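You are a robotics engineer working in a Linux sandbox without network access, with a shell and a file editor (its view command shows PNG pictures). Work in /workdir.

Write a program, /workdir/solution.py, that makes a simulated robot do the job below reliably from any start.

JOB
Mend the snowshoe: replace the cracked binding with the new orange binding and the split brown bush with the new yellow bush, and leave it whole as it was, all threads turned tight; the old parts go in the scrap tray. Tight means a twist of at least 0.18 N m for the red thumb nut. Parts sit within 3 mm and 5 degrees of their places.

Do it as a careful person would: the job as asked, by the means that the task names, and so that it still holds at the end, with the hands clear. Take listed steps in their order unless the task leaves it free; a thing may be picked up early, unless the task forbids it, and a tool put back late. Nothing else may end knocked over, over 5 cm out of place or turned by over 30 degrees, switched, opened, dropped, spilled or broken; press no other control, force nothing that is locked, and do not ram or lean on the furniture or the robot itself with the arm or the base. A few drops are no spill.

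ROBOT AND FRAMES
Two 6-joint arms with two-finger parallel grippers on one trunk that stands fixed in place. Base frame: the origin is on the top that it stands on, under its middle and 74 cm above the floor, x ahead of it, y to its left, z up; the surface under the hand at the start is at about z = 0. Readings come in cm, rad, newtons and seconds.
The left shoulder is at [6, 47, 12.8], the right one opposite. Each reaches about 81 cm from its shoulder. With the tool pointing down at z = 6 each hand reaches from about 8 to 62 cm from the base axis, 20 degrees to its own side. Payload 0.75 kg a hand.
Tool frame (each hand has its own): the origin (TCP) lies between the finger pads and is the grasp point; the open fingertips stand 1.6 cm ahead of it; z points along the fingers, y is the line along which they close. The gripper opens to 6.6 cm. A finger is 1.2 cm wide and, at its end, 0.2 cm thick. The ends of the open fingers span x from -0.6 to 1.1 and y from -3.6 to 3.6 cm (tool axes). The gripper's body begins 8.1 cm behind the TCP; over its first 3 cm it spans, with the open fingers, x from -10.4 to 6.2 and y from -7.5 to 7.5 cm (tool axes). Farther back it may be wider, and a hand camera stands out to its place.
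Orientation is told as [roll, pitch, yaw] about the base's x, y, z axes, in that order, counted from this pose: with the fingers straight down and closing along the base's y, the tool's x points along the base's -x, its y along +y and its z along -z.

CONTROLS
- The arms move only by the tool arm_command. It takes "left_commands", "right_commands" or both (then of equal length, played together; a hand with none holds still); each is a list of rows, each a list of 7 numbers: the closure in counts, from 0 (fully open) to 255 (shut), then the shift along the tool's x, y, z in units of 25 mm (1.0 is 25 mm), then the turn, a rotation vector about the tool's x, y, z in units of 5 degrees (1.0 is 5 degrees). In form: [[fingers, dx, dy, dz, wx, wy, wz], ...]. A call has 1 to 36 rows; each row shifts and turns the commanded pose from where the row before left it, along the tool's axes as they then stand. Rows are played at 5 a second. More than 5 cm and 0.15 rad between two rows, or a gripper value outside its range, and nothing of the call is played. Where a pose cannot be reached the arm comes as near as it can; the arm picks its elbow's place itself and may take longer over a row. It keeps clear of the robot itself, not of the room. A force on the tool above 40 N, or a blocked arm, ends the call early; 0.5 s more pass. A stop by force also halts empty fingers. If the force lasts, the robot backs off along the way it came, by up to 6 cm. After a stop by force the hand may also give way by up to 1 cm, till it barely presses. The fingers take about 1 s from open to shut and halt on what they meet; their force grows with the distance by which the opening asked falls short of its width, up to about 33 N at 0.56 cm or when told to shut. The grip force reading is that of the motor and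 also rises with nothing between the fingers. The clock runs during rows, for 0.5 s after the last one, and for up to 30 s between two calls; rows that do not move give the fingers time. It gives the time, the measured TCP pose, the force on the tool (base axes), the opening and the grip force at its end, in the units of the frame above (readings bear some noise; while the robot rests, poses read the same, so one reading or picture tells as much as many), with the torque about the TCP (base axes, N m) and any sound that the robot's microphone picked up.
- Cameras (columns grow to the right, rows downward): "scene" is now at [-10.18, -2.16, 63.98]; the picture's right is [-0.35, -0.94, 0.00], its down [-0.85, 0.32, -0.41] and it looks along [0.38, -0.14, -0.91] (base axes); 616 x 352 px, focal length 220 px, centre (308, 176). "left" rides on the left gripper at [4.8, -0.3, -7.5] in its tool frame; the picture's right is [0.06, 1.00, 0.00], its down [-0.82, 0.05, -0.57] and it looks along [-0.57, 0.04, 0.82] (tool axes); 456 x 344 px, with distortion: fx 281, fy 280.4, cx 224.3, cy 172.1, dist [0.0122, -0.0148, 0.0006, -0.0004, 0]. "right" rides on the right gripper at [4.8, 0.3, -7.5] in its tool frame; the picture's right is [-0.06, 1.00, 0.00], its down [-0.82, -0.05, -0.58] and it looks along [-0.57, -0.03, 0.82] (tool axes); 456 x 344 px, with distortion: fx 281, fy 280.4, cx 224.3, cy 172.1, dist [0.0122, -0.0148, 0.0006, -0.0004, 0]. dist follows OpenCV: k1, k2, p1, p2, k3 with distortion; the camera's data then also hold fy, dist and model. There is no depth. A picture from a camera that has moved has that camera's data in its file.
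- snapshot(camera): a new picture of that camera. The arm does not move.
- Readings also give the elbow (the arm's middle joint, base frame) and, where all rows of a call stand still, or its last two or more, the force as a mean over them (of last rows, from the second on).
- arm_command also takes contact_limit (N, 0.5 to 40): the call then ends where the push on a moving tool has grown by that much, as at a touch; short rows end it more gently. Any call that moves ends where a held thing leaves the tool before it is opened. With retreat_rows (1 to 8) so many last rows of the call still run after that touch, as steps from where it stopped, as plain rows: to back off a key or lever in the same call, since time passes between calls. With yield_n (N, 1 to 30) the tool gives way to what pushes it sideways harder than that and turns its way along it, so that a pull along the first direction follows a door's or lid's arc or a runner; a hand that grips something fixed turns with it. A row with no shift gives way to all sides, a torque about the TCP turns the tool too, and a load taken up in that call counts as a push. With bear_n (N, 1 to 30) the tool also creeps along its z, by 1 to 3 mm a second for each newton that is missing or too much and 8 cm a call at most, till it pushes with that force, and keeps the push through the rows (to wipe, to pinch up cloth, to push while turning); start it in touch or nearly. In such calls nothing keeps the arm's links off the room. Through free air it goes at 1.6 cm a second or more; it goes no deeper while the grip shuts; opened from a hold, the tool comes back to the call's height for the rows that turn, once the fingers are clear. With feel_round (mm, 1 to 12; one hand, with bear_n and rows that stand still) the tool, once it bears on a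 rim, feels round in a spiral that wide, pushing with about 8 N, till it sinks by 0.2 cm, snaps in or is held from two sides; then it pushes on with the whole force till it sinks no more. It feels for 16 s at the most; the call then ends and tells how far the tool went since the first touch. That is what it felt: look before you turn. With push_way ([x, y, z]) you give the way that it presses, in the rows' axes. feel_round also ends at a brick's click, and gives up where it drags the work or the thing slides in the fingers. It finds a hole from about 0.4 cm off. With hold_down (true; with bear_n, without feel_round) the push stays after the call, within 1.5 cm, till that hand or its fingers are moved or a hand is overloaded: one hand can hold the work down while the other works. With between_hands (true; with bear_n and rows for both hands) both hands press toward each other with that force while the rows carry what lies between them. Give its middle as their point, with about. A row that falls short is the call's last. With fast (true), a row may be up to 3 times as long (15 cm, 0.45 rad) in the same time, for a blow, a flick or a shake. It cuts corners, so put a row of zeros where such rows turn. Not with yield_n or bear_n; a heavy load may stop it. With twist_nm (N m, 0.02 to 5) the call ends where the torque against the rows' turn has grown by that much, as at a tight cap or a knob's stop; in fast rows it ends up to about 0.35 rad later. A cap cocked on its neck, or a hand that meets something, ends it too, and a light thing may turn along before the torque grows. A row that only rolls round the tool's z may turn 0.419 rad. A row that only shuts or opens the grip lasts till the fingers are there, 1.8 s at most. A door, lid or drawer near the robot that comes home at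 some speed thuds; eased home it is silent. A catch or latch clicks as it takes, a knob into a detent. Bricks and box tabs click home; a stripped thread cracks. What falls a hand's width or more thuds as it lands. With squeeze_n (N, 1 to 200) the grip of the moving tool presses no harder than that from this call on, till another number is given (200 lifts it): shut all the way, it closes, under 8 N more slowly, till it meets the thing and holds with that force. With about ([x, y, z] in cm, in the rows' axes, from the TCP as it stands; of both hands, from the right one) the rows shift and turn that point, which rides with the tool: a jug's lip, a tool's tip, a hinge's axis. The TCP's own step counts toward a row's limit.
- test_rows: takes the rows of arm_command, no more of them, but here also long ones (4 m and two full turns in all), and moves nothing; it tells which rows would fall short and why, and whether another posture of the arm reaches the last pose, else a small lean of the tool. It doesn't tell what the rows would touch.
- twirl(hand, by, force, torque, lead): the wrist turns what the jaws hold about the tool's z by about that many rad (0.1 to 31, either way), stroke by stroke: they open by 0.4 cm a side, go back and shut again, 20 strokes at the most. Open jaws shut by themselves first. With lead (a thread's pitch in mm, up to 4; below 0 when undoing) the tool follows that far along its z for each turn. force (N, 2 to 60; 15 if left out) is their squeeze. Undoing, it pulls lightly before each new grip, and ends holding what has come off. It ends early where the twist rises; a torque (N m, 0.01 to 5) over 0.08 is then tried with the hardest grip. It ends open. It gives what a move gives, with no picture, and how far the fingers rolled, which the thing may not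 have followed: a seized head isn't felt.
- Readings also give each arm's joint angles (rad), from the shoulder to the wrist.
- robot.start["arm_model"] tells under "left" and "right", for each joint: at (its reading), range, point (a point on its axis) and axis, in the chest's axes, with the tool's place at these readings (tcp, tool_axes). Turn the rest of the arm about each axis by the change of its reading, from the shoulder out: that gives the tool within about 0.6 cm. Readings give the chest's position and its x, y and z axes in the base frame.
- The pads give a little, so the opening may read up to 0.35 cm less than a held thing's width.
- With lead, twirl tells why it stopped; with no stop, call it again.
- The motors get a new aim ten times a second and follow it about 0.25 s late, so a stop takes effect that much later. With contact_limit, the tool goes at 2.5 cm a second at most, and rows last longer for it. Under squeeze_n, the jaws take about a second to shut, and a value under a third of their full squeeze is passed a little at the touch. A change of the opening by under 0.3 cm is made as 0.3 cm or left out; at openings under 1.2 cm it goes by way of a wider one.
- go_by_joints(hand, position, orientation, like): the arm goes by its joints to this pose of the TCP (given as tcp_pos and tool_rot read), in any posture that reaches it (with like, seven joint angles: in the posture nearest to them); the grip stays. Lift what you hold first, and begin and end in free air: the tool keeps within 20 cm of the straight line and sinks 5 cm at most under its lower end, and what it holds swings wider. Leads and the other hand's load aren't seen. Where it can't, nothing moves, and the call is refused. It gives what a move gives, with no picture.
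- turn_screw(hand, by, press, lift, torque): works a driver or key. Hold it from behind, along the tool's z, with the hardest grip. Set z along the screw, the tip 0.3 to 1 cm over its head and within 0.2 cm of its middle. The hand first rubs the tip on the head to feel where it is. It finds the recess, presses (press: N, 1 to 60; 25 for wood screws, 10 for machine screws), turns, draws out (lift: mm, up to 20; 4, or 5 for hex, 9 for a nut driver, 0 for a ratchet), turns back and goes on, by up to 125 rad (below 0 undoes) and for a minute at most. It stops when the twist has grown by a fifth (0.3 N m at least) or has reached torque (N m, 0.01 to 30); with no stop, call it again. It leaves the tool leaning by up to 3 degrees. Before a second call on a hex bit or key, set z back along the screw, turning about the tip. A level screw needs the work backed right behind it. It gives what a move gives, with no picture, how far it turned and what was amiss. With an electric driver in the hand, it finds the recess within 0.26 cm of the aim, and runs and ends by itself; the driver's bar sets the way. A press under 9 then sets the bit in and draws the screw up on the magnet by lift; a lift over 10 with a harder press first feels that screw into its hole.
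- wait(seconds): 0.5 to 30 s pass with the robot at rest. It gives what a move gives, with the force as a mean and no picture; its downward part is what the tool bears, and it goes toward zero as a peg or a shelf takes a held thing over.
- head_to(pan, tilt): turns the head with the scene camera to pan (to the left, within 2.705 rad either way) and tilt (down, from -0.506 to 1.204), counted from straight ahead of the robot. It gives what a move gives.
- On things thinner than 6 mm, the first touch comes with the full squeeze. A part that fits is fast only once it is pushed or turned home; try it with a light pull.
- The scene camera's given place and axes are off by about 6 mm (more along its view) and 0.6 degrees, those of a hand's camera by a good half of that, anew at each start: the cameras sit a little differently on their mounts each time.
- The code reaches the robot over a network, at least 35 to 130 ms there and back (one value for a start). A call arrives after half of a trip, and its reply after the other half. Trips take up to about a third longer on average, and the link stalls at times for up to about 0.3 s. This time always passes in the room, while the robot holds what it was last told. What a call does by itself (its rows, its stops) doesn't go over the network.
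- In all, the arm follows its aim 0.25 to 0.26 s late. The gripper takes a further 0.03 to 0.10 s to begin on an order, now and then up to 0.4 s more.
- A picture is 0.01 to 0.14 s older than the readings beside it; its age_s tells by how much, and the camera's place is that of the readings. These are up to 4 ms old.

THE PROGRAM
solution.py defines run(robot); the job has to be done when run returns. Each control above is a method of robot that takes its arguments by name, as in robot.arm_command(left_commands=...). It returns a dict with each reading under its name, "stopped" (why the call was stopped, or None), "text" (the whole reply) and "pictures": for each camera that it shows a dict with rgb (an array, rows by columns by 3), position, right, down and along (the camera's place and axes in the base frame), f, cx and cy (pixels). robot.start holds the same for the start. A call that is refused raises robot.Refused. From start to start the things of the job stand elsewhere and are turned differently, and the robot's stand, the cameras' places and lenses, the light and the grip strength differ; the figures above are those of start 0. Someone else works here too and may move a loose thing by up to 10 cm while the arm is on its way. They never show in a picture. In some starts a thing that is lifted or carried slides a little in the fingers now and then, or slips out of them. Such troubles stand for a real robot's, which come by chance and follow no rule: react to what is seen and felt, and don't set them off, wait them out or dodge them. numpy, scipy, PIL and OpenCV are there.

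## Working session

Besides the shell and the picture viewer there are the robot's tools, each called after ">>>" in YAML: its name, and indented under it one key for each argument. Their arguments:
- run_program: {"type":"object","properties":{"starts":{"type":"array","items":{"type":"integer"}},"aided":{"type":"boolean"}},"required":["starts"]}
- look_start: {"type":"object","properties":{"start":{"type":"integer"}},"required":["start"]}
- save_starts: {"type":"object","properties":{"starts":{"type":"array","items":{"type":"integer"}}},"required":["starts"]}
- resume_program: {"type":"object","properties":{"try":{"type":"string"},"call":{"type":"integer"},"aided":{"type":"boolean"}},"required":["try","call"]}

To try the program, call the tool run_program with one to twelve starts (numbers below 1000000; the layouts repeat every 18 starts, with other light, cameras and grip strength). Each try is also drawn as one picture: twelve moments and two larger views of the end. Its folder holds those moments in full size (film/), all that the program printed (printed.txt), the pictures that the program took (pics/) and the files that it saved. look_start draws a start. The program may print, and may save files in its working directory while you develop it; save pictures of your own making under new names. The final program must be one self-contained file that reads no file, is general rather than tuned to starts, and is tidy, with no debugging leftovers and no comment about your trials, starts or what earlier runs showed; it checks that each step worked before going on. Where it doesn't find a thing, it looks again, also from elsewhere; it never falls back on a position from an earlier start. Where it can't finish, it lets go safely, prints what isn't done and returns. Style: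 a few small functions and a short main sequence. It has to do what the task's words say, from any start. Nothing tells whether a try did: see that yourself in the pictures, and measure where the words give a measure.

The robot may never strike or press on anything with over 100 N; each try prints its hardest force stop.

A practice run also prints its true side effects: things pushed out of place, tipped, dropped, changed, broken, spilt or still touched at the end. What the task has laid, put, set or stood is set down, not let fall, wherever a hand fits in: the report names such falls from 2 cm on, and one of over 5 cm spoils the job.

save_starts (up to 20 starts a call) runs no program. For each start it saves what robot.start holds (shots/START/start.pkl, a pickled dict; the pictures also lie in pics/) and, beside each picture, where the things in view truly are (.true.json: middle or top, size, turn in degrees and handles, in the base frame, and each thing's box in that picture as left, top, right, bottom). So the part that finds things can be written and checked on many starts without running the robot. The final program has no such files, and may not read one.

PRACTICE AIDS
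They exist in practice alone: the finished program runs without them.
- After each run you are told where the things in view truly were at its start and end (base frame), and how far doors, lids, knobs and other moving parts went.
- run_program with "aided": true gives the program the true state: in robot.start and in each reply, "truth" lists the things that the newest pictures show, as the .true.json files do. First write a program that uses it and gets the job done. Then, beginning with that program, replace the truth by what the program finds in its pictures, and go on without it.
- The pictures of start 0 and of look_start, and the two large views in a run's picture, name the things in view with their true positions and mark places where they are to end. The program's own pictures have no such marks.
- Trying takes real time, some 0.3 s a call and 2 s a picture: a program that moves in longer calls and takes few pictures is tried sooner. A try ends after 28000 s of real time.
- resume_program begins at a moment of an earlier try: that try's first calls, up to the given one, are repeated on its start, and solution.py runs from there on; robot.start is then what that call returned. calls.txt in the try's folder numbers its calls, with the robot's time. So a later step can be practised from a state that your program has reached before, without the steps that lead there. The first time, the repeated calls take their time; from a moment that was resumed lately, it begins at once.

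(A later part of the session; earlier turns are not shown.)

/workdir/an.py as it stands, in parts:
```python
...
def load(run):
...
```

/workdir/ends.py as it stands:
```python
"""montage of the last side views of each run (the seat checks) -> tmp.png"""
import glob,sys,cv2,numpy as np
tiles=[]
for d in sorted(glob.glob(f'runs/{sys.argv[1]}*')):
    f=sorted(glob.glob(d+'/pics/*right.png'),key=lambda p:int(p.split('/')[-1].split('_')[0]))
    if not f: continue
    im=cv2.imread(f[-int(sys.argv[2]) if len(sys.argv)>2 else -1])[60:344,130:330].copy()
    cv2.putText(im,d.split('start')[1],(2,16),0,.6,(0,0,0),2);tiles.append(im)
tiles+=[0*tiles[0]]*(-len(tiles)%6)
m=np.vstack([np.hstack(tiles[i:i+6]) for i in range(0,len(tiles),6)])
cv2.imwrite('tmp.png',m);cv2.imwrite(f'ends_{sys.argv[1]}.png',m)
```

>>> run_program:
  starts: [261,262,263,264,265,266,267,268,269,270,271,272]

```text
start 261: the program ran to its end; ended at 1067 s after 618 calls; force stops 0; side effects: none; picture: runs/046_start261/film.png
truly, at the start (base frame, cm): orange binding middle [31.0, -46.6, 2.7], turned 175.0 degrees; yellow bush middle [37.8, -14.5, 3.1], turned -90.0 degrees; new yellow bush middle [17.4, -23.7, 0.6], turned -115.0 degrees; red thumb nut middle [37.8, -14.5, 4.4], turned -90.0 degrees; red thumb nut middle [26.2, -14.5, 4.4], turned -90.0 degrees; cracked binding middle [32.0, -11.0, 4.7], turned -90.0 degrees; scrap tray top [35.1, 28.9, 0.4], turned -88.0 degrees; scrap tray middle [35.1, 28.9, 1.8], turned -88.0 degrees; blue snowshoe middle [32.0, -9.9, 2.5], turned -90.0 degrees
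truly, at the end (base frame, cm): orange binding middle [32.1, -11.5, 4.7], turned -91.0 degrees; red thumb nut middle [37.9, -15.2, 4.4], turned 158.0 degrees; red thumb nut middle [26.3, -15.0, 4.4], turned 130.0 degrees; cracked binding middle [35.1, 28.8, 3.1], turned -178.0 degrees; split brown bush middle [41.1, 22.9, 1.0], turned -178.0 degrees; scrap tray top [35.2, 28.8, 0.4], turned -88.0 degrees; scrap tray middle [35.2, 28.8, 1.8], turned -88.0 degrees; blue snowshoe middle [32.1, -10.5, 2.5], turned -91.0 degrees
The snowshoe is mended.

start 262: the program ran to its end; ended at 1427 s after 829 calls; force stops 3, the hardest at 85 N; side effects: snowshoe was pushed out of place; picture: runs/046_start262/film.png
truly, at the start (base frame, cm): orange binding middle [23.2, -31.9, 2.7], turned -169.0 degrees; yellow bush middle [42.8, 0.5, 3.1], turned -90.0 degrees; new yellow bush middle [16.4, -11.8, 0.6], turned -88.0 degrees; red thumb nut middle [42.8, 0.5, 4.4], turned -90.0 degrees; red thumb nut middle [31.2, 0.5, 4.4], turned -90.0 degrees; cracked binding middle [37.0, 4.0, 4.7], turned -90.0 degrees; split brown bush middle [31.2, 0.5, 3.1], turned -90.0 degrees; scrap tray top [35.6, 43.1, 0.4], turned -94.0 degrees; blue snowshoe middle [37.0, 5.1, 2.5], turned -90.0 degrees; snowshoe leaflet middle [65.7, 0.4, 13.3], turned -100.0 degrees; scrap tray middle [35.6, 43.1, 1.8], turned -94.0 degrees
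truly, at the end (base frame, cm): orange binding middle [35.2, -2.6, 4.7], turned -88.0 degrees; new yellow bush middle [28.6, -3.5, 0.6], turned -93.0 degrees; red thumb nut middle [41.1, -6.0, 4.4], turned 163.0 degrees; red thumb nut middle [17.4, -15.4, 0.8], turned 70.0 degrees; cracked binding middle [36.1, 43.3, 3.1], turned 177.0 degrees; split brown bush middle [41.1, 36.9, 1.0], turned 176.0 degrees; scrap tray top [35.6, 43.1, 0.4], turned -94.0 degrees; scrap tray middle [35.6, 43.1, 1.8], turned -94.0 degrees
Trying again: a bush has left its seat.
Trying again: the jaws did not shut on the new bush.
Trying again: the jaws did not shut on the new bush.
Trying again: the jaws did not shut on the new bush.
Trying again: the jaws did not shut on the new bush.
Trying again: the jaws did not shut on the new bush.
Stopped: the jaws did not shut on the new bush. Not done: fit bushes and nuts, put shoe back

start 263: the program ran to its end; ended at 1089 s after 620 calls; force stops 0; side effects: none; picture: runs/046_start263/film.png
truly, at the start (base frame, cm): orange binding middle [52.1, -43.8, 2.7], turned 5.0 degrees; yellow bush middle [42.8, -14.5, 3.1], turned -90.0 degrees; new yellow bush middle [21.3, -20.2, 0.6], turned 171.0 degrees; red thumb nut middle [42.8, -14.5, 4.4], turned -90.0 degrees; red thumb nut middle [31.2, -14.5, 4.4], turned -90.0 degrees; cracked binding middle [37.0, -11.0, 4.7], turned -90.0 degrees; scrap tray top [37.4, 26.4, 0.4], turned -87.0 degrees; blue snowshoe middle [37.0, -9.9, 2.5], turned -90.0 degrees; scrap tray middle [37.4, 26.4, 1.8], turned -87.0 degrees; snowshoe leaflet middle [66.3, -4.8, 13.3], turned -87.0 degrees
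truly, at the end (base frame, cm): orange binding middle [37.5, -11.7, 4.7], turned -89.0 degrees; red thumb nut middle [43.3, -15.1, 4.4], turned 168.0 degrees; red thumb nut middle [31.7, -15.2, 4.4], turned 161.0 degrees; cracked binding middle [37.6, 26.4, 3.1], turned -176.0 degrees; split brown bush middle [43.0, 20.8, 1.0], turned -177.0 degrees; scrap tray top [37.4, 26.4, 0.4], turned -87.0 degrees; scrap tray middle [37.4, 26.4, 1.8], turned -87.0 degrees; blue snowshoe middle [37.4, -10.5, 2.5], turned -90.0 degrees
The snowshoe is mended.

start 264: the program ran to its end; ended at 1077 s after 625 calls; force stops 0; side effects: none; picture: runs/046_start264/film.png
truly, at the start (base frame, cm): orange binding middle [57.1, -48.0, 2.7], turned 61.0 degrees; yellow bush middle [42.8, -14.5, 3.1], turned -90.0 degrees; new yellow bush middle [23.5, -12.6, 0.6], turned 52.0 degrees; red thumb nut middle [42.8, -14.5, 4.4], turned -90.0 degrees; red thumb nut middle [31.2, -14.5, 4.4], turned -90.0 degrees; cracked binding middle [37.0, -11.0, 4.7], turned -90.0 degrees; split brown bush middle [31.2, -14.5, 3.1], turned -90.0 degrees; scrap tray top [34.5, 27.8, 0.4], turned -87.0 degrees; blue snowshoe middle [37.0, -9.9, 2.5], turned -90.0 degrees; scrap tray middle [34.5, 27.8, 1.8], turned -87.0 degrees; snowshoe leaflet middle [68.0, 1.9, 13.3], turned -91.0 degrees
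truly, at the end (base frame, cm): orange binding middle [37.6, -11.4, 4.7], turned -90.0 degrees; red thumb nut middle [43.4, -14.8, 4.4], turned 148.0 degrees; red thumb nut middle [31.8, -14.9, 4.4], turned 150.0 degrees; cracked binding middle [34.7, 27.8, 3.1], turned -177.0 degrees; split brown bush middle [40.1, 22.1, 1.0], turned -177.0 degrees; scrap tray top [34.5, 27.8, 0.4], turned -87.0 degrees; scrap tray middle [34.5, 27.8, 1.8], turned -87.0 degrees; blue snowshoe middle [37.6, -10.2, 2.5], turned -90.0 degrees
Trying again: the nut is not under the hand.
The snowshoe is mended.

start 265: the program ran to its end; ended at 1101 s after 620 calls; force stops 0; side effects: none; picture: runs/046_start265/film.png
truly, at the start (base frame, cm): orange binding middle [54.0, -44.9, 2.7], turned 4.0 degrees; yellow bush middle [42.8, -14.5, 3.1], turned -90.0 degrees; new yellow bush middle [18.3, -35.0, 0.6], turned 121.0 degrees; red thumb nut middle [42.8, -14.5, 4.4], turned -90.0 degrees; red thumb nut middle [31.2, -14.5, 4.4], turned -90.0 degrees; cracked binding middle [37.0, -11.0, 4.7], turned -90.0 degrees; split brown bush middle [31.2, -14.5, 3.1], turned -90.0 degrees; scrap tray top [42.2, 29.0, 0.4], turned -71.0 degrees; blue snowshoe middle [37.0, -9.9, 2.5], turned -90.0 degrees; scrap tray middle [42.2, 29.0, 1.8], turned -71.0 degrees; snowshoe leaflet middle [68.7, -10.3, 13.3], turned -88.0 degrees
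truly, at the end (base frame, cm): orange binding middle [38.1, -11.6, 4.7], turned -88.0 degrees; red thumb nut middle [43.9, -14.9, 4.4], turned 157.0 degrees; red thumb nut middle [32.3, -15.4, 4.4], turned 156.0 degrees; cracked binding middle [42.3, 29.1, 3.1], turned -162.0 degrees; split brown bush middle [49.4, 25.1, 1.0], turned -161.0 degrees; scrap tray top [42.2, 29.0, 0.4], turned -71.0 degrees; scrap tray middle [42.2, 29.0, 1.8], turned -71.0 degrees; blue snowshoe middle [37.9, -10.5, 2.5], turned -88.0 degrees
The snowshoe is mended.

start 266: the program ran to its end; ended at 1126 s after 644 calls; force stops 0; side effects: none; picture: runs/046_start266/film.png
truly, at the start (base frame, cm): orange binding middle [25.6, -32.2, 2.7], turned -5.0 degrees; yellow bush middle [42.8, 0.5, 3.1], turned -90.0 degrees; new yellow bush middle [19.4, -2.8, 0.6], turned 76.0 degrees; red thumb nut middle [42.8, 0.5, 4.4], turned -90.0 degrees; red thumb nut middle [31.2, 0.5, 4.4], turned -90.0 degrees; cracked binding middle [37.0, 4.0, 4.7], turned -90.0 degrees; split brown bush middle [31.2, 0.5, 3.1], turned -90.0 degrees; scrap tray top [39.3, 44.1, 0.4], turned -102.0 degrees; blue snowshoe middle [37.0, 5.1, 2.5], turned -90.0 degrees; snowshoe leaflet middle [62.4, 6.0, 13.3], turned -92.0 degrees; scrap tray middle [39.3, 44.1, 1.8], turned -102.0 degrees
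truly, at the end (base frame, cm): orange binding middle [36.6, 3.7, 4.7], turned -90.0 degrees; yellow bush middle [42.4, 0.2, 3.1], turned -105.0 degrees; new yellow bush middle [30.9, 0.3, 3.1], turned 74.0 degrees; red thumb nut middle [42.5, 0.1, 4.4], turned 140.0 degrees; red thumb nut middle [30.9, 0.2, 4.4], turned 131.0 degrees; cracked binding middle [39.5, 44.2, 3.1], turned 168.0 degrees; split brown bush middle [43.8, 37.0, 1.0], turned 179.0 degrees; scrap tray top [39.3, 44.1, 0.4], turned -102.0 degrees; scrap tray middle [39.3, 44.1, 1.8], turned -102.0 degrees
The snowshoe is mended.

start 267: the program ran to its end; ended at 1140 s after 623 calls; force stops 0; side effects: none; picture: runs/046_start267/film.png
truly, at the start (base frame, cm): orange binding middle [35.1, -42.3, 2.7], turned 159.0 degrees; yellow bush middle [42.8, -9.5, 3.1], turned -90.0 degrees; new yellow bush middle [14.5, -18.9, 0.6], turned -56.0 degrees; red thumb nut middle [42.8, -9.5, 4.4], turned -90.0 degrees; red thumb nut middle [31.2, -9.5, 4.4], turned -90.0 degrees; cracked binding middle [37.0, -6.0, 4.7], turned -90.0 degrees; split brown bush middle [31.2, -9.5, 3.1], turned -90.0 degrees; scrap tray top [31.6, 29.8, 0.4], turned -90.0 degrees; blue snowshoe middle [37.0, -4.9, 2.5], turned -90.0 degrees; scrap tray middle [31.6, 29.8, 1.8], turned -90.0 degrees; snowshoe leaflet middle [60.9, -10.6, 13.3], turned -90.0 degrees
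truly, at the end (base frame, cm): orange binding middle [37.5, -6.6, 4.7], turned -90.0 degrees; red thumb nut middle [43.4, -10.1, 4.4], turned 164.0 degrees; red thumb nut middle [31.8, -10.1, 4.4], turned 151.0 degrees; cracked binding middle [31.7, 29.8, 3.1], turned -180.0 degrees; split brown bush middle [37.1, 23.9, 1.0], turned -180.0 degrees; scrap tray top [31.5, 29.8, 0.4], turned -90.0 degrees; scrap tray middle [31.5, 29.8, 1.8], turned -90.0 degrees
The snowshoe is mended.

start 268: the program ran to its end; ended at 1096 s after 628 calls; force stops 0; side effects: none; picture: runs/046_start268/film.png
truly, at the start (base frame, cm): orange binding middle [34.2, -46.2, 2.7], turned 66.0 degrees; new yellow bush middle [19.2, -35.4, 0.6], turned 154.0 degrees; red thumb nut middle [42.8, -14.5, 4.4], turned -90.0 degrees; red thumb nut middle [31.2, -14.5, 4.4], turned -90.0 degrees; cracked binding middle [37.0, -11.0, 4.7], turned -90.0 degrees; split brown bush middle [31.2, -14.5, 3.1], turned -90.0 degrees; scrap tray top [24.5, 26.0, 0.4], turned -89.0 degrees; scrap tray middle [24.5, 26.0, 1.8], turned -89.0 degrees; blue snowshoe middle [37.0, -9.9, 2.5], turned -90.0 degrees
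truly, at the end (base frame, cm): orange binding middle [36.6, -11.9, 4.7], turned -91.0 degrees; red thumb nut middle [42.4, -15.5, 4.4], turned 164.0 degrees; red thumb nut middle [30.8, -15.2, 4.4], turned 165.0 degrees; cracked binding middle [24.7, 25.9, 3.1], turned -179.0 degrees; split brown bush middle [30.1, 20.1, 1.0], turned -179.0 degrees; scrap tray top [24.5, 26.0, 0.4], turned -89.0 degrees; scrap tray middle [24.5, 26.0, 1.8], turned -89.0 degrees; blue snowshoe middle [36.7, -10.7, 2.5], turned -91.0 degrees
The snowshoe is mended.

start 269: the program ran to its end; ended at 1201 s after 713 calls; force stops 1, the hardest at 192 N; side effects: bush on the floor; picture: runs/046_start269/film.png
truly, at the start (base frame, cm): orange binding middle [44.9, -52.5, 2.7], turned -83.0 degrees; yellow bush middle [37.8, -19.5, 3.1], turned -90.0 degrees; new yellow bush middle [10.8, -19.3, 0.6], turned -137.0 degrees; red thumb nut middle [37.8, -19.5, 4.4], turned -90.0 degrees; red thumb nut middle [26.2, -19.5, 4.4], turned -90.0 degrees; cracked binding middle [32.0, -16.0, 4.7], turned -90.0 degrees; scrap tray top [35.6, 24.4, 0.4], turned -81.0 degrees; scrap tray middle [35.6, 24.4, 1.8], turned -81.0 degrees; blue snowshoe middle [32.0, -14.9, 2.5], turned -90.0 degrees
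truly, at the end (base frame, cm): orange binding middle [33.6, -19.5, 4.7], turned -79.0 degrees; yellow bush middle [39.9, -21.7, 3.1], turned -93.0 degrees; red thumb nut middle [39.9, -21.8, 4.4], turned 159.0 degrees; red thumb nut middle [20.6, -29.8, 0.8], turned 119.0 degrees; cracked binding middle [35.6, 24.3, 3.1], turned -171.0 degrees; split brown bush middle [42.2, 19.5, 1.0], turned -170.0 degrees; scrap tray top [35.6, 24.4, 0.4], turned -81.0 degrees; scrap tray middle [35.6, 24.4, 1.8], turned -81.0 degrees; blue snowshoe middle [33.3, -18.5, 2.5], turned -78.0 degrees
Trying again: the nut slipped from the fingers.
Stopped: the new bush is not to be found. Not done: fit bushes and nuts, put shoe back

start 270: the program ran to its end; ended at 1084 s after 632 calls; force stops 0; side effects: none; picture: runs/046_start270/film.png
truly, at the start (base frame, cm): orange binding middle [28.1, -45.4, 2.7], turned -144.0 degrees; yellow bush middle [42.8, -9.5, 3.1], turned -90.0 degrees; new yellow bush middle [20.3, -21.4, 0.6], turned -33.0 degrees; red thumb nut middle [42.8, -9.5, 4.4], turned -90.0 degrees; red thumb nut middle [31.2, -9.5, 4.4], turned -90.0 degrees; cracked binding middle [37.0, -6.0, 4.7], turned -90.0 degrees; split brown bush middle [31.2, -9.5, 3.1], turned -90.0 degrees; scrap tray top [46.1, 32.9, 0.4], turned -98.0 degrees; blue snowshoe middle [37.0, -4.9, 2.5], turned -90.0 degrees; snowshoe leaflet middle [63.0, -14.6, 13.3], turned -76.0 degrees; scrap tray middle [46.1, 32.9, 1.8], turned -98.0 degrees
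truly, at the end (base frame, cm): orange binding middle [36.9, -6.9, 4.7], turned -92.0 degrees; red thumb nut middle [42.5, -10.6, 4.4], turned 173.0 degrees; red thumb nut middle [30.9, -10.2, 4.4], turned 155.0 degrees; cracked binding middle [46.6, 33.0, 3.1], turned 172.0 degrees; split brown bush middle [51.2, 26.1, 1.0], turned 172.0 degrees; scrap tray top [46.2, 32.8, 0.4], turned -98.0 degrees; scrap tray middle [46.2, 32.8, 1.8], turned -98.0 degrees
The snowshoe is mended.

start 271: the program ran to its end; ended at 1140 s after 621 calls; force stops 0; side effects: none; picture: runs/046_start271/film.png
truly, at the start (base frame, cm): orange binding middle [35.9, -58.0, 2.7], turned 6.0 degrees; yellow bush middle [37.8, -19.5, 3.1], turned -90.0 degrees; new yellow bush middle [46.2, -18.1, 0.6], turned -11.0 degrees; red thumb nut middle [37.8, -19.5, 4.4], turned -90.0 degrees; red thumb nut middle [26.2, -19.5, 4.4], turned -90.0 degrees; cracked binding middle [32.0, -16.0, 4.7], turned -90.0 degrees; split brown bush middle [26.2, -19.5, 3.1], turned -90.0 degrees; scrap tray top [33.6, 22.8, 0.4], turned -100.0 degrees; blue snowshoe middle [32.0, -14.9, 2.5], turned -90.0 degrees; scrap tray middle [33.6, 22.8, 1.8], turned -100.0 degrees; snowshoe leaflet middle [61.0, -19.0, 13.3], turned -94.0 degrees
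truly, at the end (base frame, cm): orange binding middle [32.7, -16.7, 4.7], turned -88.0 degrees; new yellow bush middle [26.9, -20.2, 3.1], turned 159.0 degrees; red thumb nut middle [38.5, -20.1, 4.4], turned 177.0 degrees; red thumb nut middle [26.9, -20.3, 4.4], turned 157.0 degrees; cracked binding middle [33.6, 22.8, 3.1], turned 170.0 degrees; split brown bush middle [38.1, 16.0, 1.0], turned 170.0 degrees; scrap tray top [33.6, 22.8, 0.4], turned -100.0 degrees; scrap tray middle [33.6, 22.8, 1.8], turned -100.0 degrees; blue snowshoe middle [32.6, -15.6, 2.5], turned -89.0 degrees; snowshoe leaflet middle [61.0, -19.0, 13.3], turned -94.0 degrees
The snowshoe is mended.

start 272: the program ran to its end; ended at 1055 s after 612 calls; force stops 1, the hardest at 40 N; side effects: none; picture: runs/046_start272/film.png
truly, at the start (base frame, cm): orange binding middle [26.5, -58.2, 2.7], turned -52.0 degrees; yellow bush middle [42.8, -19.5, 3.1], turned -90.0 degrees; new yellow bush middle [22.4, -24.6, 0.6], turned -171.0 degrees; red thumb nut middle [42.8, -19.5, 4.4], turned -90.0 degrees; red thumb nut middle [31.2, -19.5, 4.4], turned -90.0 degrees; cracked binding middle [37.0, -16.0, 4.7], turned -90.0 degrees; scrap tray top [31.0, 22.2, 0.4], turned -83.0 degrees; scrap tray middle [31.0, 22.2, 1.8], turned -83.0 degrees; blue snowshoe middle [37.0, -14.9, 2.5], turned -90.0 degrees; snowshoe leaflet middle [63.5, -15.1, 13.3], turned -95.0 degrees
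truly, at the end (base frame, cm): orange binding middle [37.4, -16.8, 4.7], turned -90.0 degrees; yellow bush middle [43.3, -20.3, 3.1], turned -105.0 degrees; red thumb nut middle [43.2, -20.4, 4.4], turned -176.0 degrees; red thumb nut middle [31.6, -20.3, 4.4], turned 160.0 degrees; cracked binding middle [31.2, 22.2, 3.1], turned -173.0 degrees; split brown bush middle [37.1, 17.0, 1.0], turned -174.0 degrees; scrap tray top [31.0, 22.2, 0.4], turned -83.0 degrees; scrap tray middle [31.0, 22.2, 1.8], turned -83.0 degrees; blue snowshoe middle [37.5, -15.7, 2.5], turned -90.0 degrees
The snowshoe is mended.
```

```bash
cd /workdir; python3 ends.py 046; ls runs/046_start269 | head -20; for s in 262 269; do echo == $s; grep -n -i "stop\|limit" runs/046_start$s/calls.txt | cut -c1-220 | head -20; done; head -3 runs/046_start269/calls.txt | cut -c1-200
```

```text
calls.txt
film
film.png
pics
printed.txt
solution.py
== 262
== 269
1 1.8 s arm_command
2 3.5 s arm_command
3 4.8 s head_to
```

View /workdir/tmp.png

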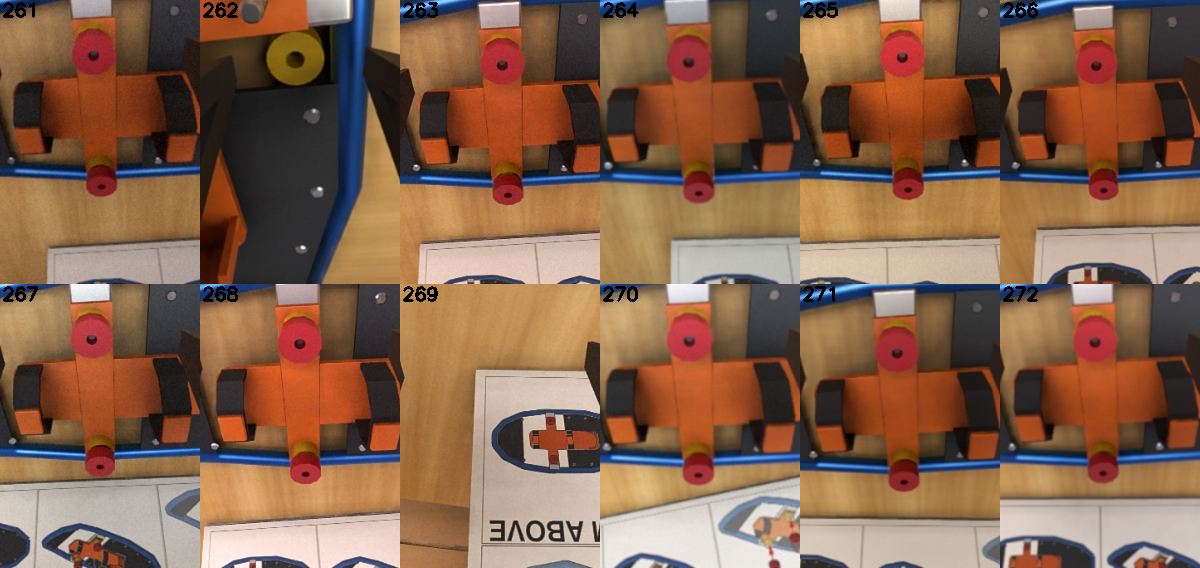

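```bash
cd /workdir && cat by.py; echo ------; cat bj2.py | head -40; echo -----; python3 by.py 0 2>&1 | tail -50; grep -h -i "sound\|click\|thud" runs/04*/log.txt | grep '!!' | sed -E 's/^ *[0-9]+ +[0-9.]+ +//' | sort | uniq -c | sort -rn | head
```

```text
"""turn of the seated, unclamped bushes against the orange binding (truth), and for how long"""
import glob,pickle,sys,numpy as np,collections
for pre in sys.argv[1:]:
  for f in sorted(glob.glob(f'runs/{pre}*/log.pkl')):
    try: log=pickle.load(open(f,'rb'))[0]
    except Exception: continue
    T={'yellow bush':collections.Counter(),'new yellow bush':collections.Counter()};t0=0;state={}
    for n,c,k,r in log:
        tr=r.get('truth');tr=tr if isinstance(tr,list) or tr is None else tr['things']
        if not tr or 'time_s' not in r: continue
        dt=r['time_s']-t0;t0=r['time_s']
        b=[t for t in tr if t['name']=='orange binding' and abs(t['centre'][2]-4.7)<.1]
        nuts=[t['centre'] for t in tr if 'nut' in t['name'] and abs(t['centre'][2]-4.4)<.06]
        for t in tr:
            if b and t['name'] in T and abs(t['centre'][2]-3.1)<.15:
                clamped=any(np.linalg.norm(np.subtract(x,t['centre'])[:2])<1 for x in nuts)
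                state[t['name']]=None if clamped else int(t['yaw']-b[0]['yaw']+180)%360-180
        for name,v in state.items():
            if v is not None: T[name][v]+=dt
    if T['yellow bush']: print(f.split('/')[1].replace('_start',':'),*[' '.join(f'{a}({s:.0f})' for a,s in T[x].most_common(2) if s>25)+' |' for x in T],end='   ')
------
import pickle,subprocess,numpy as np
np.set_printoptions(precision=1,suppress=True)
ev=subprocess.run('python3 bj.py 02 03',shell=True,capture_output=True,text=True).stdout.split('\n')[-2].split('; ')
for e in ev:
    run,rest=e.split('@');n=int(rest.split()[0]);log=pickle.load(open(f"runs/{run.replace(':','_start')}/log.pkl",'rb'))[0]
    L=[x for x in log if x[0]<=n and 'time_s' in x[3]][-2:];a,b=L[0][3],L[1][3];k=L[1][2]
    tr=lambda r:r['truth'] if isinstance(r['truth'],list) else r['truth']['things']
    s=[t for t in tr(b) if 'blue' in t['name']][0];o=np.array(s['centre'])*[1,1,0]-[0,4.6,0]
    d=[(np.round(np.array(t['centre'])-o,0)[0],np.subtract(t['centre'],u['centre'])) for t in tr(b) for u in tr(a) if t['name']==u['name'] and 'yellow' in t['name'] and abs(t['yaw']-u['yaw'])>3 and abs(u['centre'][2]-3.1)<.1]
    side=[x for x in k if 'commands' in x][0][:-9]
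    print(e,side[0],f"{b['time_s']-a['time_s']:.1f}s",np.array(a['right_tcp_pos'])-o,np.array(b['right_tcp_pos'])-o,'q5',round(a['right_joint angles'][6],1),round(b['right_joint angles'][6],1),'gap',b['right_finger_gap'],*[f'{x}{y}' for x,y in d])
-----
Traceback (most recent call last):
  File "/workdir/by.py", line 8, in <module>
    for n,c,k,r in log:
        ^^^^^^^
ValueError: too many values to unpack (expected 4)
```

```bash
cd /workdir && cat bj.py; python3 - <<'EOF'
import pickle
log=pickle.load(open('runs/045_start259/log.pkl','rb'))[0]
r=log[-8][3]
tr=r['truth']
print(type(tr), tr.keys() if isinstance(tr,dict) else '')
for t in (tr if isinstance(tr,list) else tr['things']): print(str(t)[:330])
EOF
python3 bj.py 02 03 04 2>&1 | tail -5 | cut -c1-2500; python3 -c "import mujoco; print(mujoco.__version__)"
```

```text
"""jumps of seated bushes with no hand within 5 cm, by their turn against the shoe before"""
import glob,pickle,sys,numpy as np,collections
J=collections.Counter();T=collections.Counter();ev=[]
for pre in sys.argv[1:]:
  for f in sorted(glob.glob(f'runs/{pre}*/log.pkl')):
    try: log=pickle.load(open(f,'rb'))[0]
    except Exception: continue
    last={}
    for n,c,k,r in log:
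        tr=r.get('truth');tr=tr if isinstance(tr,list) or tr is None else tr['things']
        if not tr or 'time_s' not in r: continue
        s=[t for t in tr if 'blue snowshoe' in t['name']]
        nuts=[t['centre'] for t in tr if 'nut' in t['name'] and abs(t['centre'][2]-4.4)<.06]
        for t in tr:
            if s and 'bush' in t['name'] and 'centre' in t:
                free=abs(t['centre'][2]-3.1)<.15 and not any(np.linalg.norm(np.subtract(x,t['centre'])[:2])<1 for x in nuts)
                free&=all(np.linalg.norm(np.subtract(r[a+'_tcp_pos'],t['centre']))>5 for a in('left','right'))
                rel=int(t['yaw']-s[0]['yaw']+180)%360-180
                if free and t['name'] in last and n-last[t['name']][2]<5:
                    a,t0,_=last[t['name']];key=(t['name'][:5],'0' if abs((a+45)%90-45)<=1 else '30' if abs((a+15)%30-15)<=1 else 'other')
                    T[key]+=r['time_s']-t0
                    if abs((rel-a+180)%360-180)>3: J[key]+=1;ev.append(f"{f.split('/')[1].replace('_start',':')}@{n} {a}>{rel}")
                if free: last[t['name']]=(rel,r['time_s'],n)
                else: last.pop(t['name'],None)
for k in sorted(T): print(k,f'{T[k]:.0f} s',J[k],'jumps')
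print(*ev,sep='; ')
<class 'list'> 
{'name': 'orange binding', 'centre': [36.7, 3.8, 4.7], 'size': [20.0, 14.2, 5.4], 'yaw': -91.0, 'tilt': 0, 'foot_top_z': [2.0, 7.4], 'handles': [[36.7, 5.5, 7.0]]}
{'name': 'yellow bush', 'centre': [42.5, 0.1, 3.1], 'size': [2.2, 2.2, 1.2], 'yaw': -105.0, 'tilt': 0, 'foot_top_z': [2.5, 3.7]}
{'name': 'new yellow bush', 'centre': [30.9, 0.2, 3.1], 'size': [2.2, 2.2, 1.2], 'yaw': -81.0, 'tilt': 0, 'foot_top_z': [2.5, 3.7]}
{'name': 'red thumb nut', 'centre': [42.5, 0.2, 4.4], 'size': [2.6, 2.6, 1.5], 'yaw': 148.0, 'tilt': 0, 'foot_top_z': [3.7, 5.2]}
{'name': 'red thumb nut', 'centre': [30.9, 0.3, 4.4], 'size': [2.6, 2.6, 1.5], 'yaw': 46.0, 'tilt': 0, 'foot_top_z': [3.7, 5.2]}
{'name': 'cracked binding', 'centre': [33.5, 39.0, 3.1], 'size': [20.0, 14.2, 5.4], 'yaw': -180.0, 'tilt': 0, 'foot_top_z': [0.4, 5.8], 'handles': [[35.2, 39.0, 5.4]]}
{'name': 'split brown bush', 'centre': [39.0, 33.1, 1.0], 'size': [2.2, 2.2, 1.2], 'yaw': -179.0, 'tilt': 0, 'foot_top_z': [0.4, 1.6]}
{'name': 'scrap tray', 'top': [33.2, 39.0, 0.4], 'size': [18.4, 26.4], 'yaw': -89.0}
{'name': 'blue snowshoe', 'centre': [36.7, 4.9, 2.5], 'size': [45.4, 19.6, 5.9], 'yaw': -91.0, 'tilt': 0, 'foot_top_z': [-0.4, 5.5]}
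{'name': 'snowshoe leaflet', 'centre': [66.9, 2.9, 13.3], 'size': [42.0, 19.3, 26.5], 'yaw': -94.0, 'tilt': 0, 'foot_top_z': [0.0, 26.5]}
{'name': 'scrap tray', 'centre': [33.2, 39.0, 1.8], 'size': [19.0, 27.0, 3.5], 'yaw': -89.0, 'tilt': 0, 'foot_top_z': [0.0, 3.5]}
('split', 'other') 28 s 0 jumps
('yello', '0') 5325 s 17 jumps
('yello', '30') 1447 s 0 jumps
('yello', 'other') 20047 s 8 jumps
021:3@376 2>95; 022:0@368 2>36; 022:10@400 2>-26; 022:2@401 0>-15; 022:5@369 -79>-105; 022:6@453 0>6; 022:7@379 -19>-30; 022:7@381 -30>-95; 023:12@407 143>163; 023:14@465 0>15; 023:28@419 1>-51; 023:7@410 0>13; 023:8@385 0>-11; 028:136@520 4>11; 028:136@546 11>-8; 028:137@574 -180>148; 031:112@349 -1>13; 031:113@383 2>14; 031:113@399 -79>-83; 031:121@422 2>-20; 031:124@410 -179>170; 032:121@388 -180>168; 032:140@388 160>-177; 032:140@390 -177>91; 032:156@423 -1>-20; 032:156@423 142>127; 034:213@408 1>-8; 034:216@412 1>-20; 037:225@382 0>4; 037:228@376 2>13; 037:229@334 -178>174; 037:229@388 3>8; 037:230@425 1>-11; 037:231@425 1>-26; 041:234@369 0>46; 041:235@394 0>12; 041:235@394 -102>-96; 041:236@333 -80>-91; 041:236@336 -91>-112; 041:239@396 22>16; 041:239@396 -81>-77; 041:240@385 0>-31; 041:242@415 0>5; 041:242@923 7>-1; 043:244@418 0>-17
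3.10.0
```

```bash
cd /workdir && cat > seq.py <<'EOF'
"""seq.py RUN first count [side]: montage of consecutive hand pictures"""
import glob,sys,cv2,numpy as np
f=sorted(glob.glob(f'runs/{sys.argv[1]}/pics/*right.png'),key=lambda p:int(p.split('/')[-1].split('_')[0]))
f=[p for p in f if int(p.split('/')[-1].split('_')[0])>=int(sys.argv[2])][:int(sys.argv[3])]
tiles=[]
for p in f:
    im=cv2.imread(p)[70:290,120:340].copy();cv2.putText(im,p.split('/')[-1].split('_')[0],(2,16),0,.6,(255,255,255),2);tiles.append(im)
tiles+=[0*tiles[0]]*(-len(tiles)%6)
cv2.imwrite(sys.argv[4] if len(sys.argv)>4 else 'tmp.png',np.vstack([np.hstack(tiles[i:i+6]) for i in range(0,len(tiles),6)]))
EOF
python3 seq.py 046_start269 480 24 a.png; python3 seq.py 046_start262 490 24 tmp.png
```

```text
(no output)
```

View /workdir/a.png

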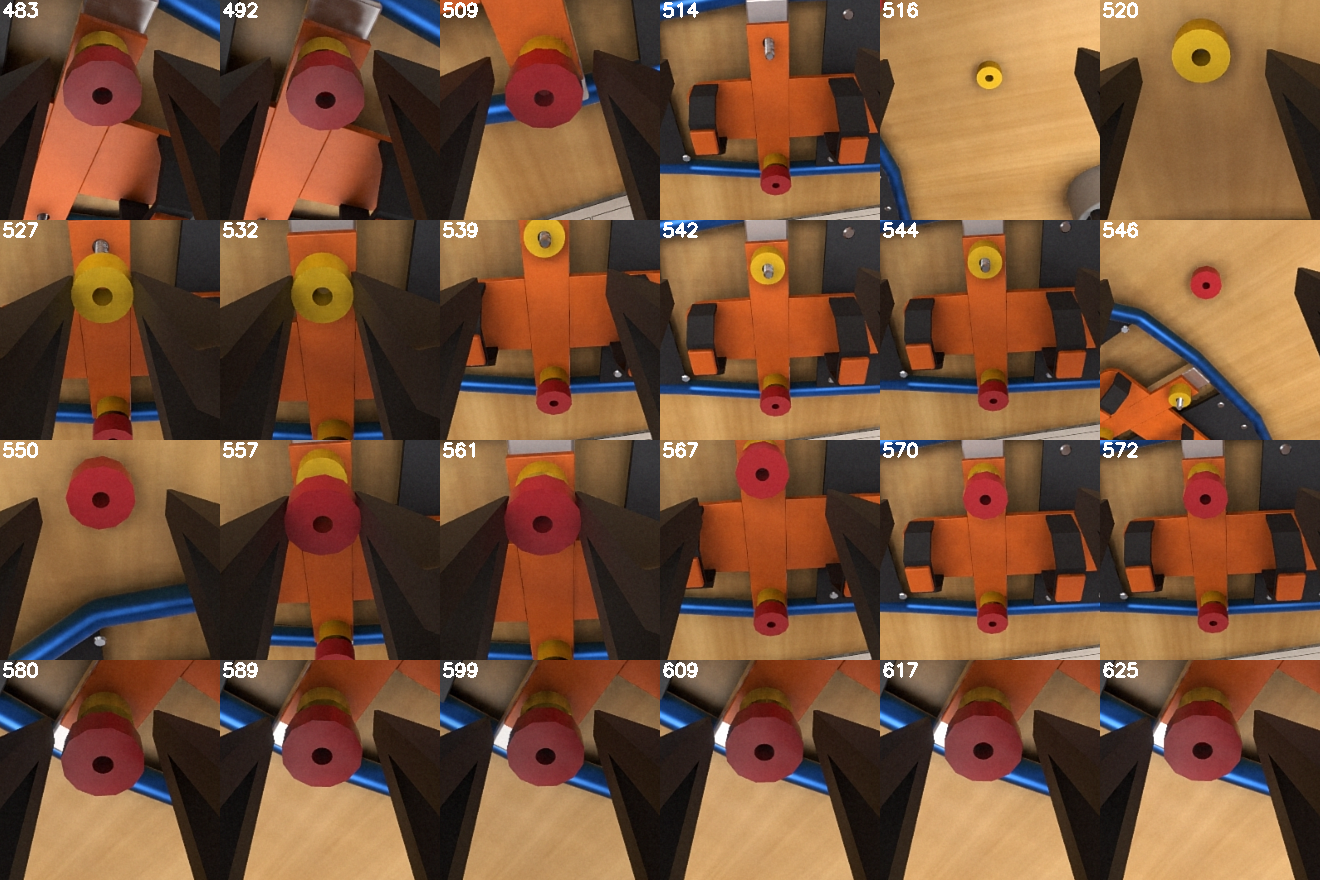

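View /workdir/tmp.png

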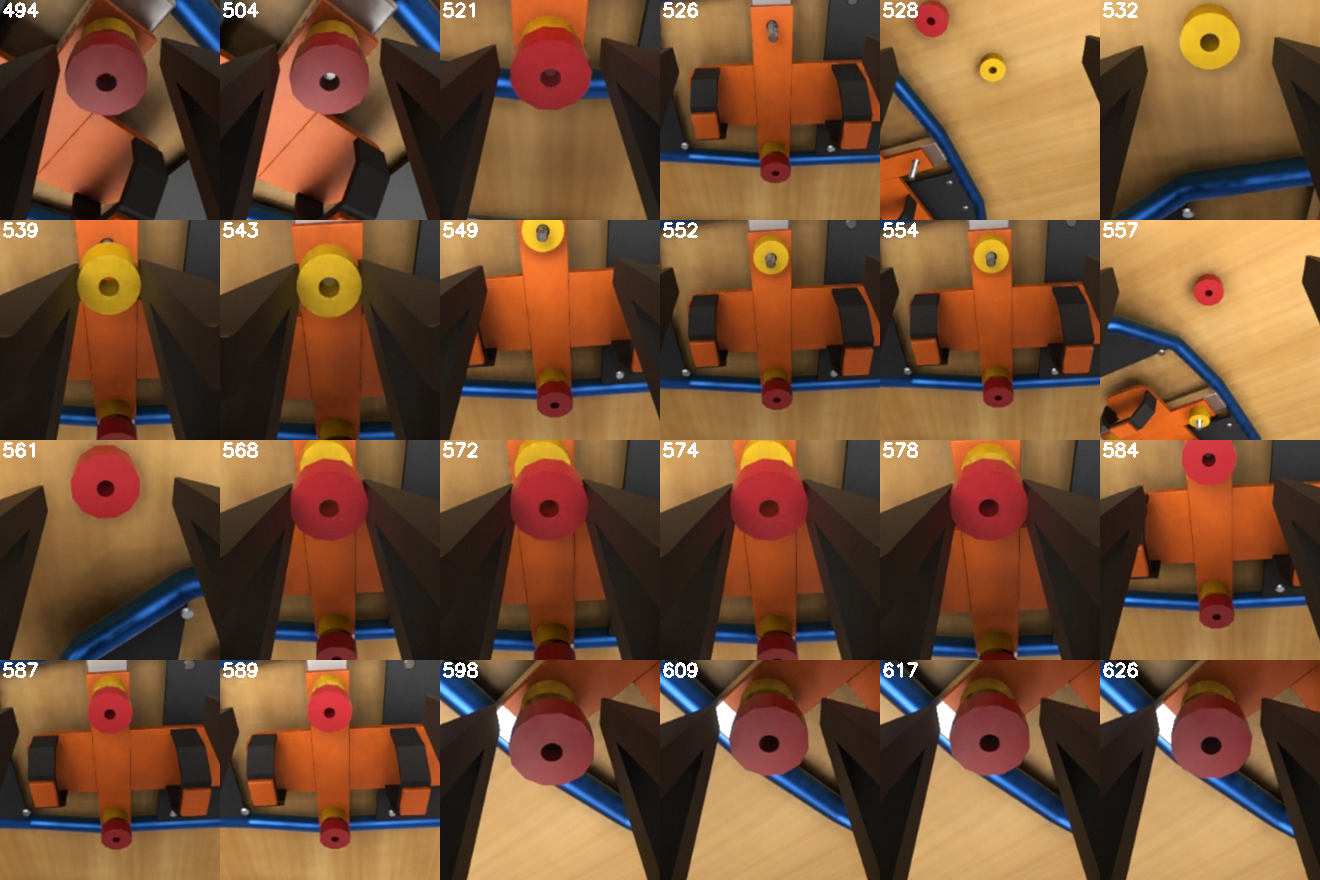

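```bash
cd /workdir && python3 seq.py 046_start269 620 6 a.png; python3 seq.py 046_start262 620 12 tmp.png; python3 -c "
import cv2,numpy as np
cv2.imwrite('tmp.png',np.vstack([cv2.imread('a.png'),cv2.imread('tmp.png')]))"; sed -n 570,610p runs/046_start269/calls.txt | tr '\n' ';' | sed 's/arm_command/a/g'; echo; sed -n 575,650p runs/046_start262/calls.txt | tr '\n' ';' | sed 's/arm_command/a/g'
```

```text
570 982.8 s a;571 983.6 s a;572 984.6 s a;573 988.3 s a;574 988.4 s snapshot;575 989.2 s a;576 990.5 s a;577 991.5 s a;578 992.9 s a;579 994.0 s a;580 995.4 s a;581 997.0 s a;582 1003.4 s a;583 1004.5 s a;584 1004.6 s snapshot;585 1006.4 s a;586 1006.4 s snapshot;587 1007.9 s a;588 1007.9 s snapshot;589 1009.4 s a;590 1009.4 s snapshot;591 1011.8 s a;592 1013.6 s a;593 1014.4 s a;594 1017.0 s a;595 1019.0 s a;596 1020.5 s a;597 1020.6 s snapshot;598 1025.6 s a;599 1026.8 s a;600 1028.7 s a;601 1030.5 s a;602 1031.2 s a;603 1032.2 s a;604 1032.3 s snapshot;605 1033.6 s a;606 1034.4 s a;607 1035.6 s a;608 1039.3 s a;609 1040.1 s a;610 1041.0 s a;
575 1012.2 s a;576 1018.8 s a;577 1019.6 s a;578 1020.6 s a;579 1024.4 s a;580 1024.5 s snapshot;581 1026.0 s a;582 1026.8 s a;583 1027.8 s a;584 1028.8 s a;585 1032.6 s a;586 1033.8 s a;587 1035.2 s a;588 1036.2 s a;589 1037.2 s a;590 1039.6 s a;591 1039.7 s snapshot;592 1041.3 s a;593 1042.2 s a;594 1043.2 s a;595 1044.2 s a;596 1050.0 s a;597 1050.8 s a;598 1051.8 s a;599 1055.6 s a;600 1055.7 s snapshot;601 1057.5 s a;602 1059.1 s a;603 1059.9 s a;604 1061.1 s a;605 1062.1 s a;606 1066.7 s a;607 1067.5 s a;608 1068.5 s a;609 1072.3 s a;610 1072.4 s snapshot;611 1073.9 s a;612 1074.7 s a;613 1076.1 s a;614 1077.1 s a;615 1078.2 s a;616 1079.4 s a;617 1080.8 s a;618 1082.3 s a;619 1083.7 s a;620 1085.1 s a;621 1086.5 s a;622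 1087.9 s a;623 1089.3 s a;624 1090.7 s a;625 1092.1 s a;626 1092.9 s a;627 1093.9 s a;628 1095.3 s a;629 1095.4 s snapshot;630 1097.0 s a;631 1098.6 s a;632 1099.4 s a;633 1100.6 s a;634 1101.6 s a;635 1102.6 s a;636 1103.8 s a;637 1105.2 s a;638 1106.6 s a;639 1108.0 s a;640 1109.5 s a;641 1110.8 s a;642 1111.7 s a;643 1112.7 s a;644 1112.8 s snapshot;645 1114.8 s a;646 1122.0 s a;647 1123.2 s a;648 1123.3 s snapshot;649 1125.2 s a;650 1125.3 s snapshot;
```

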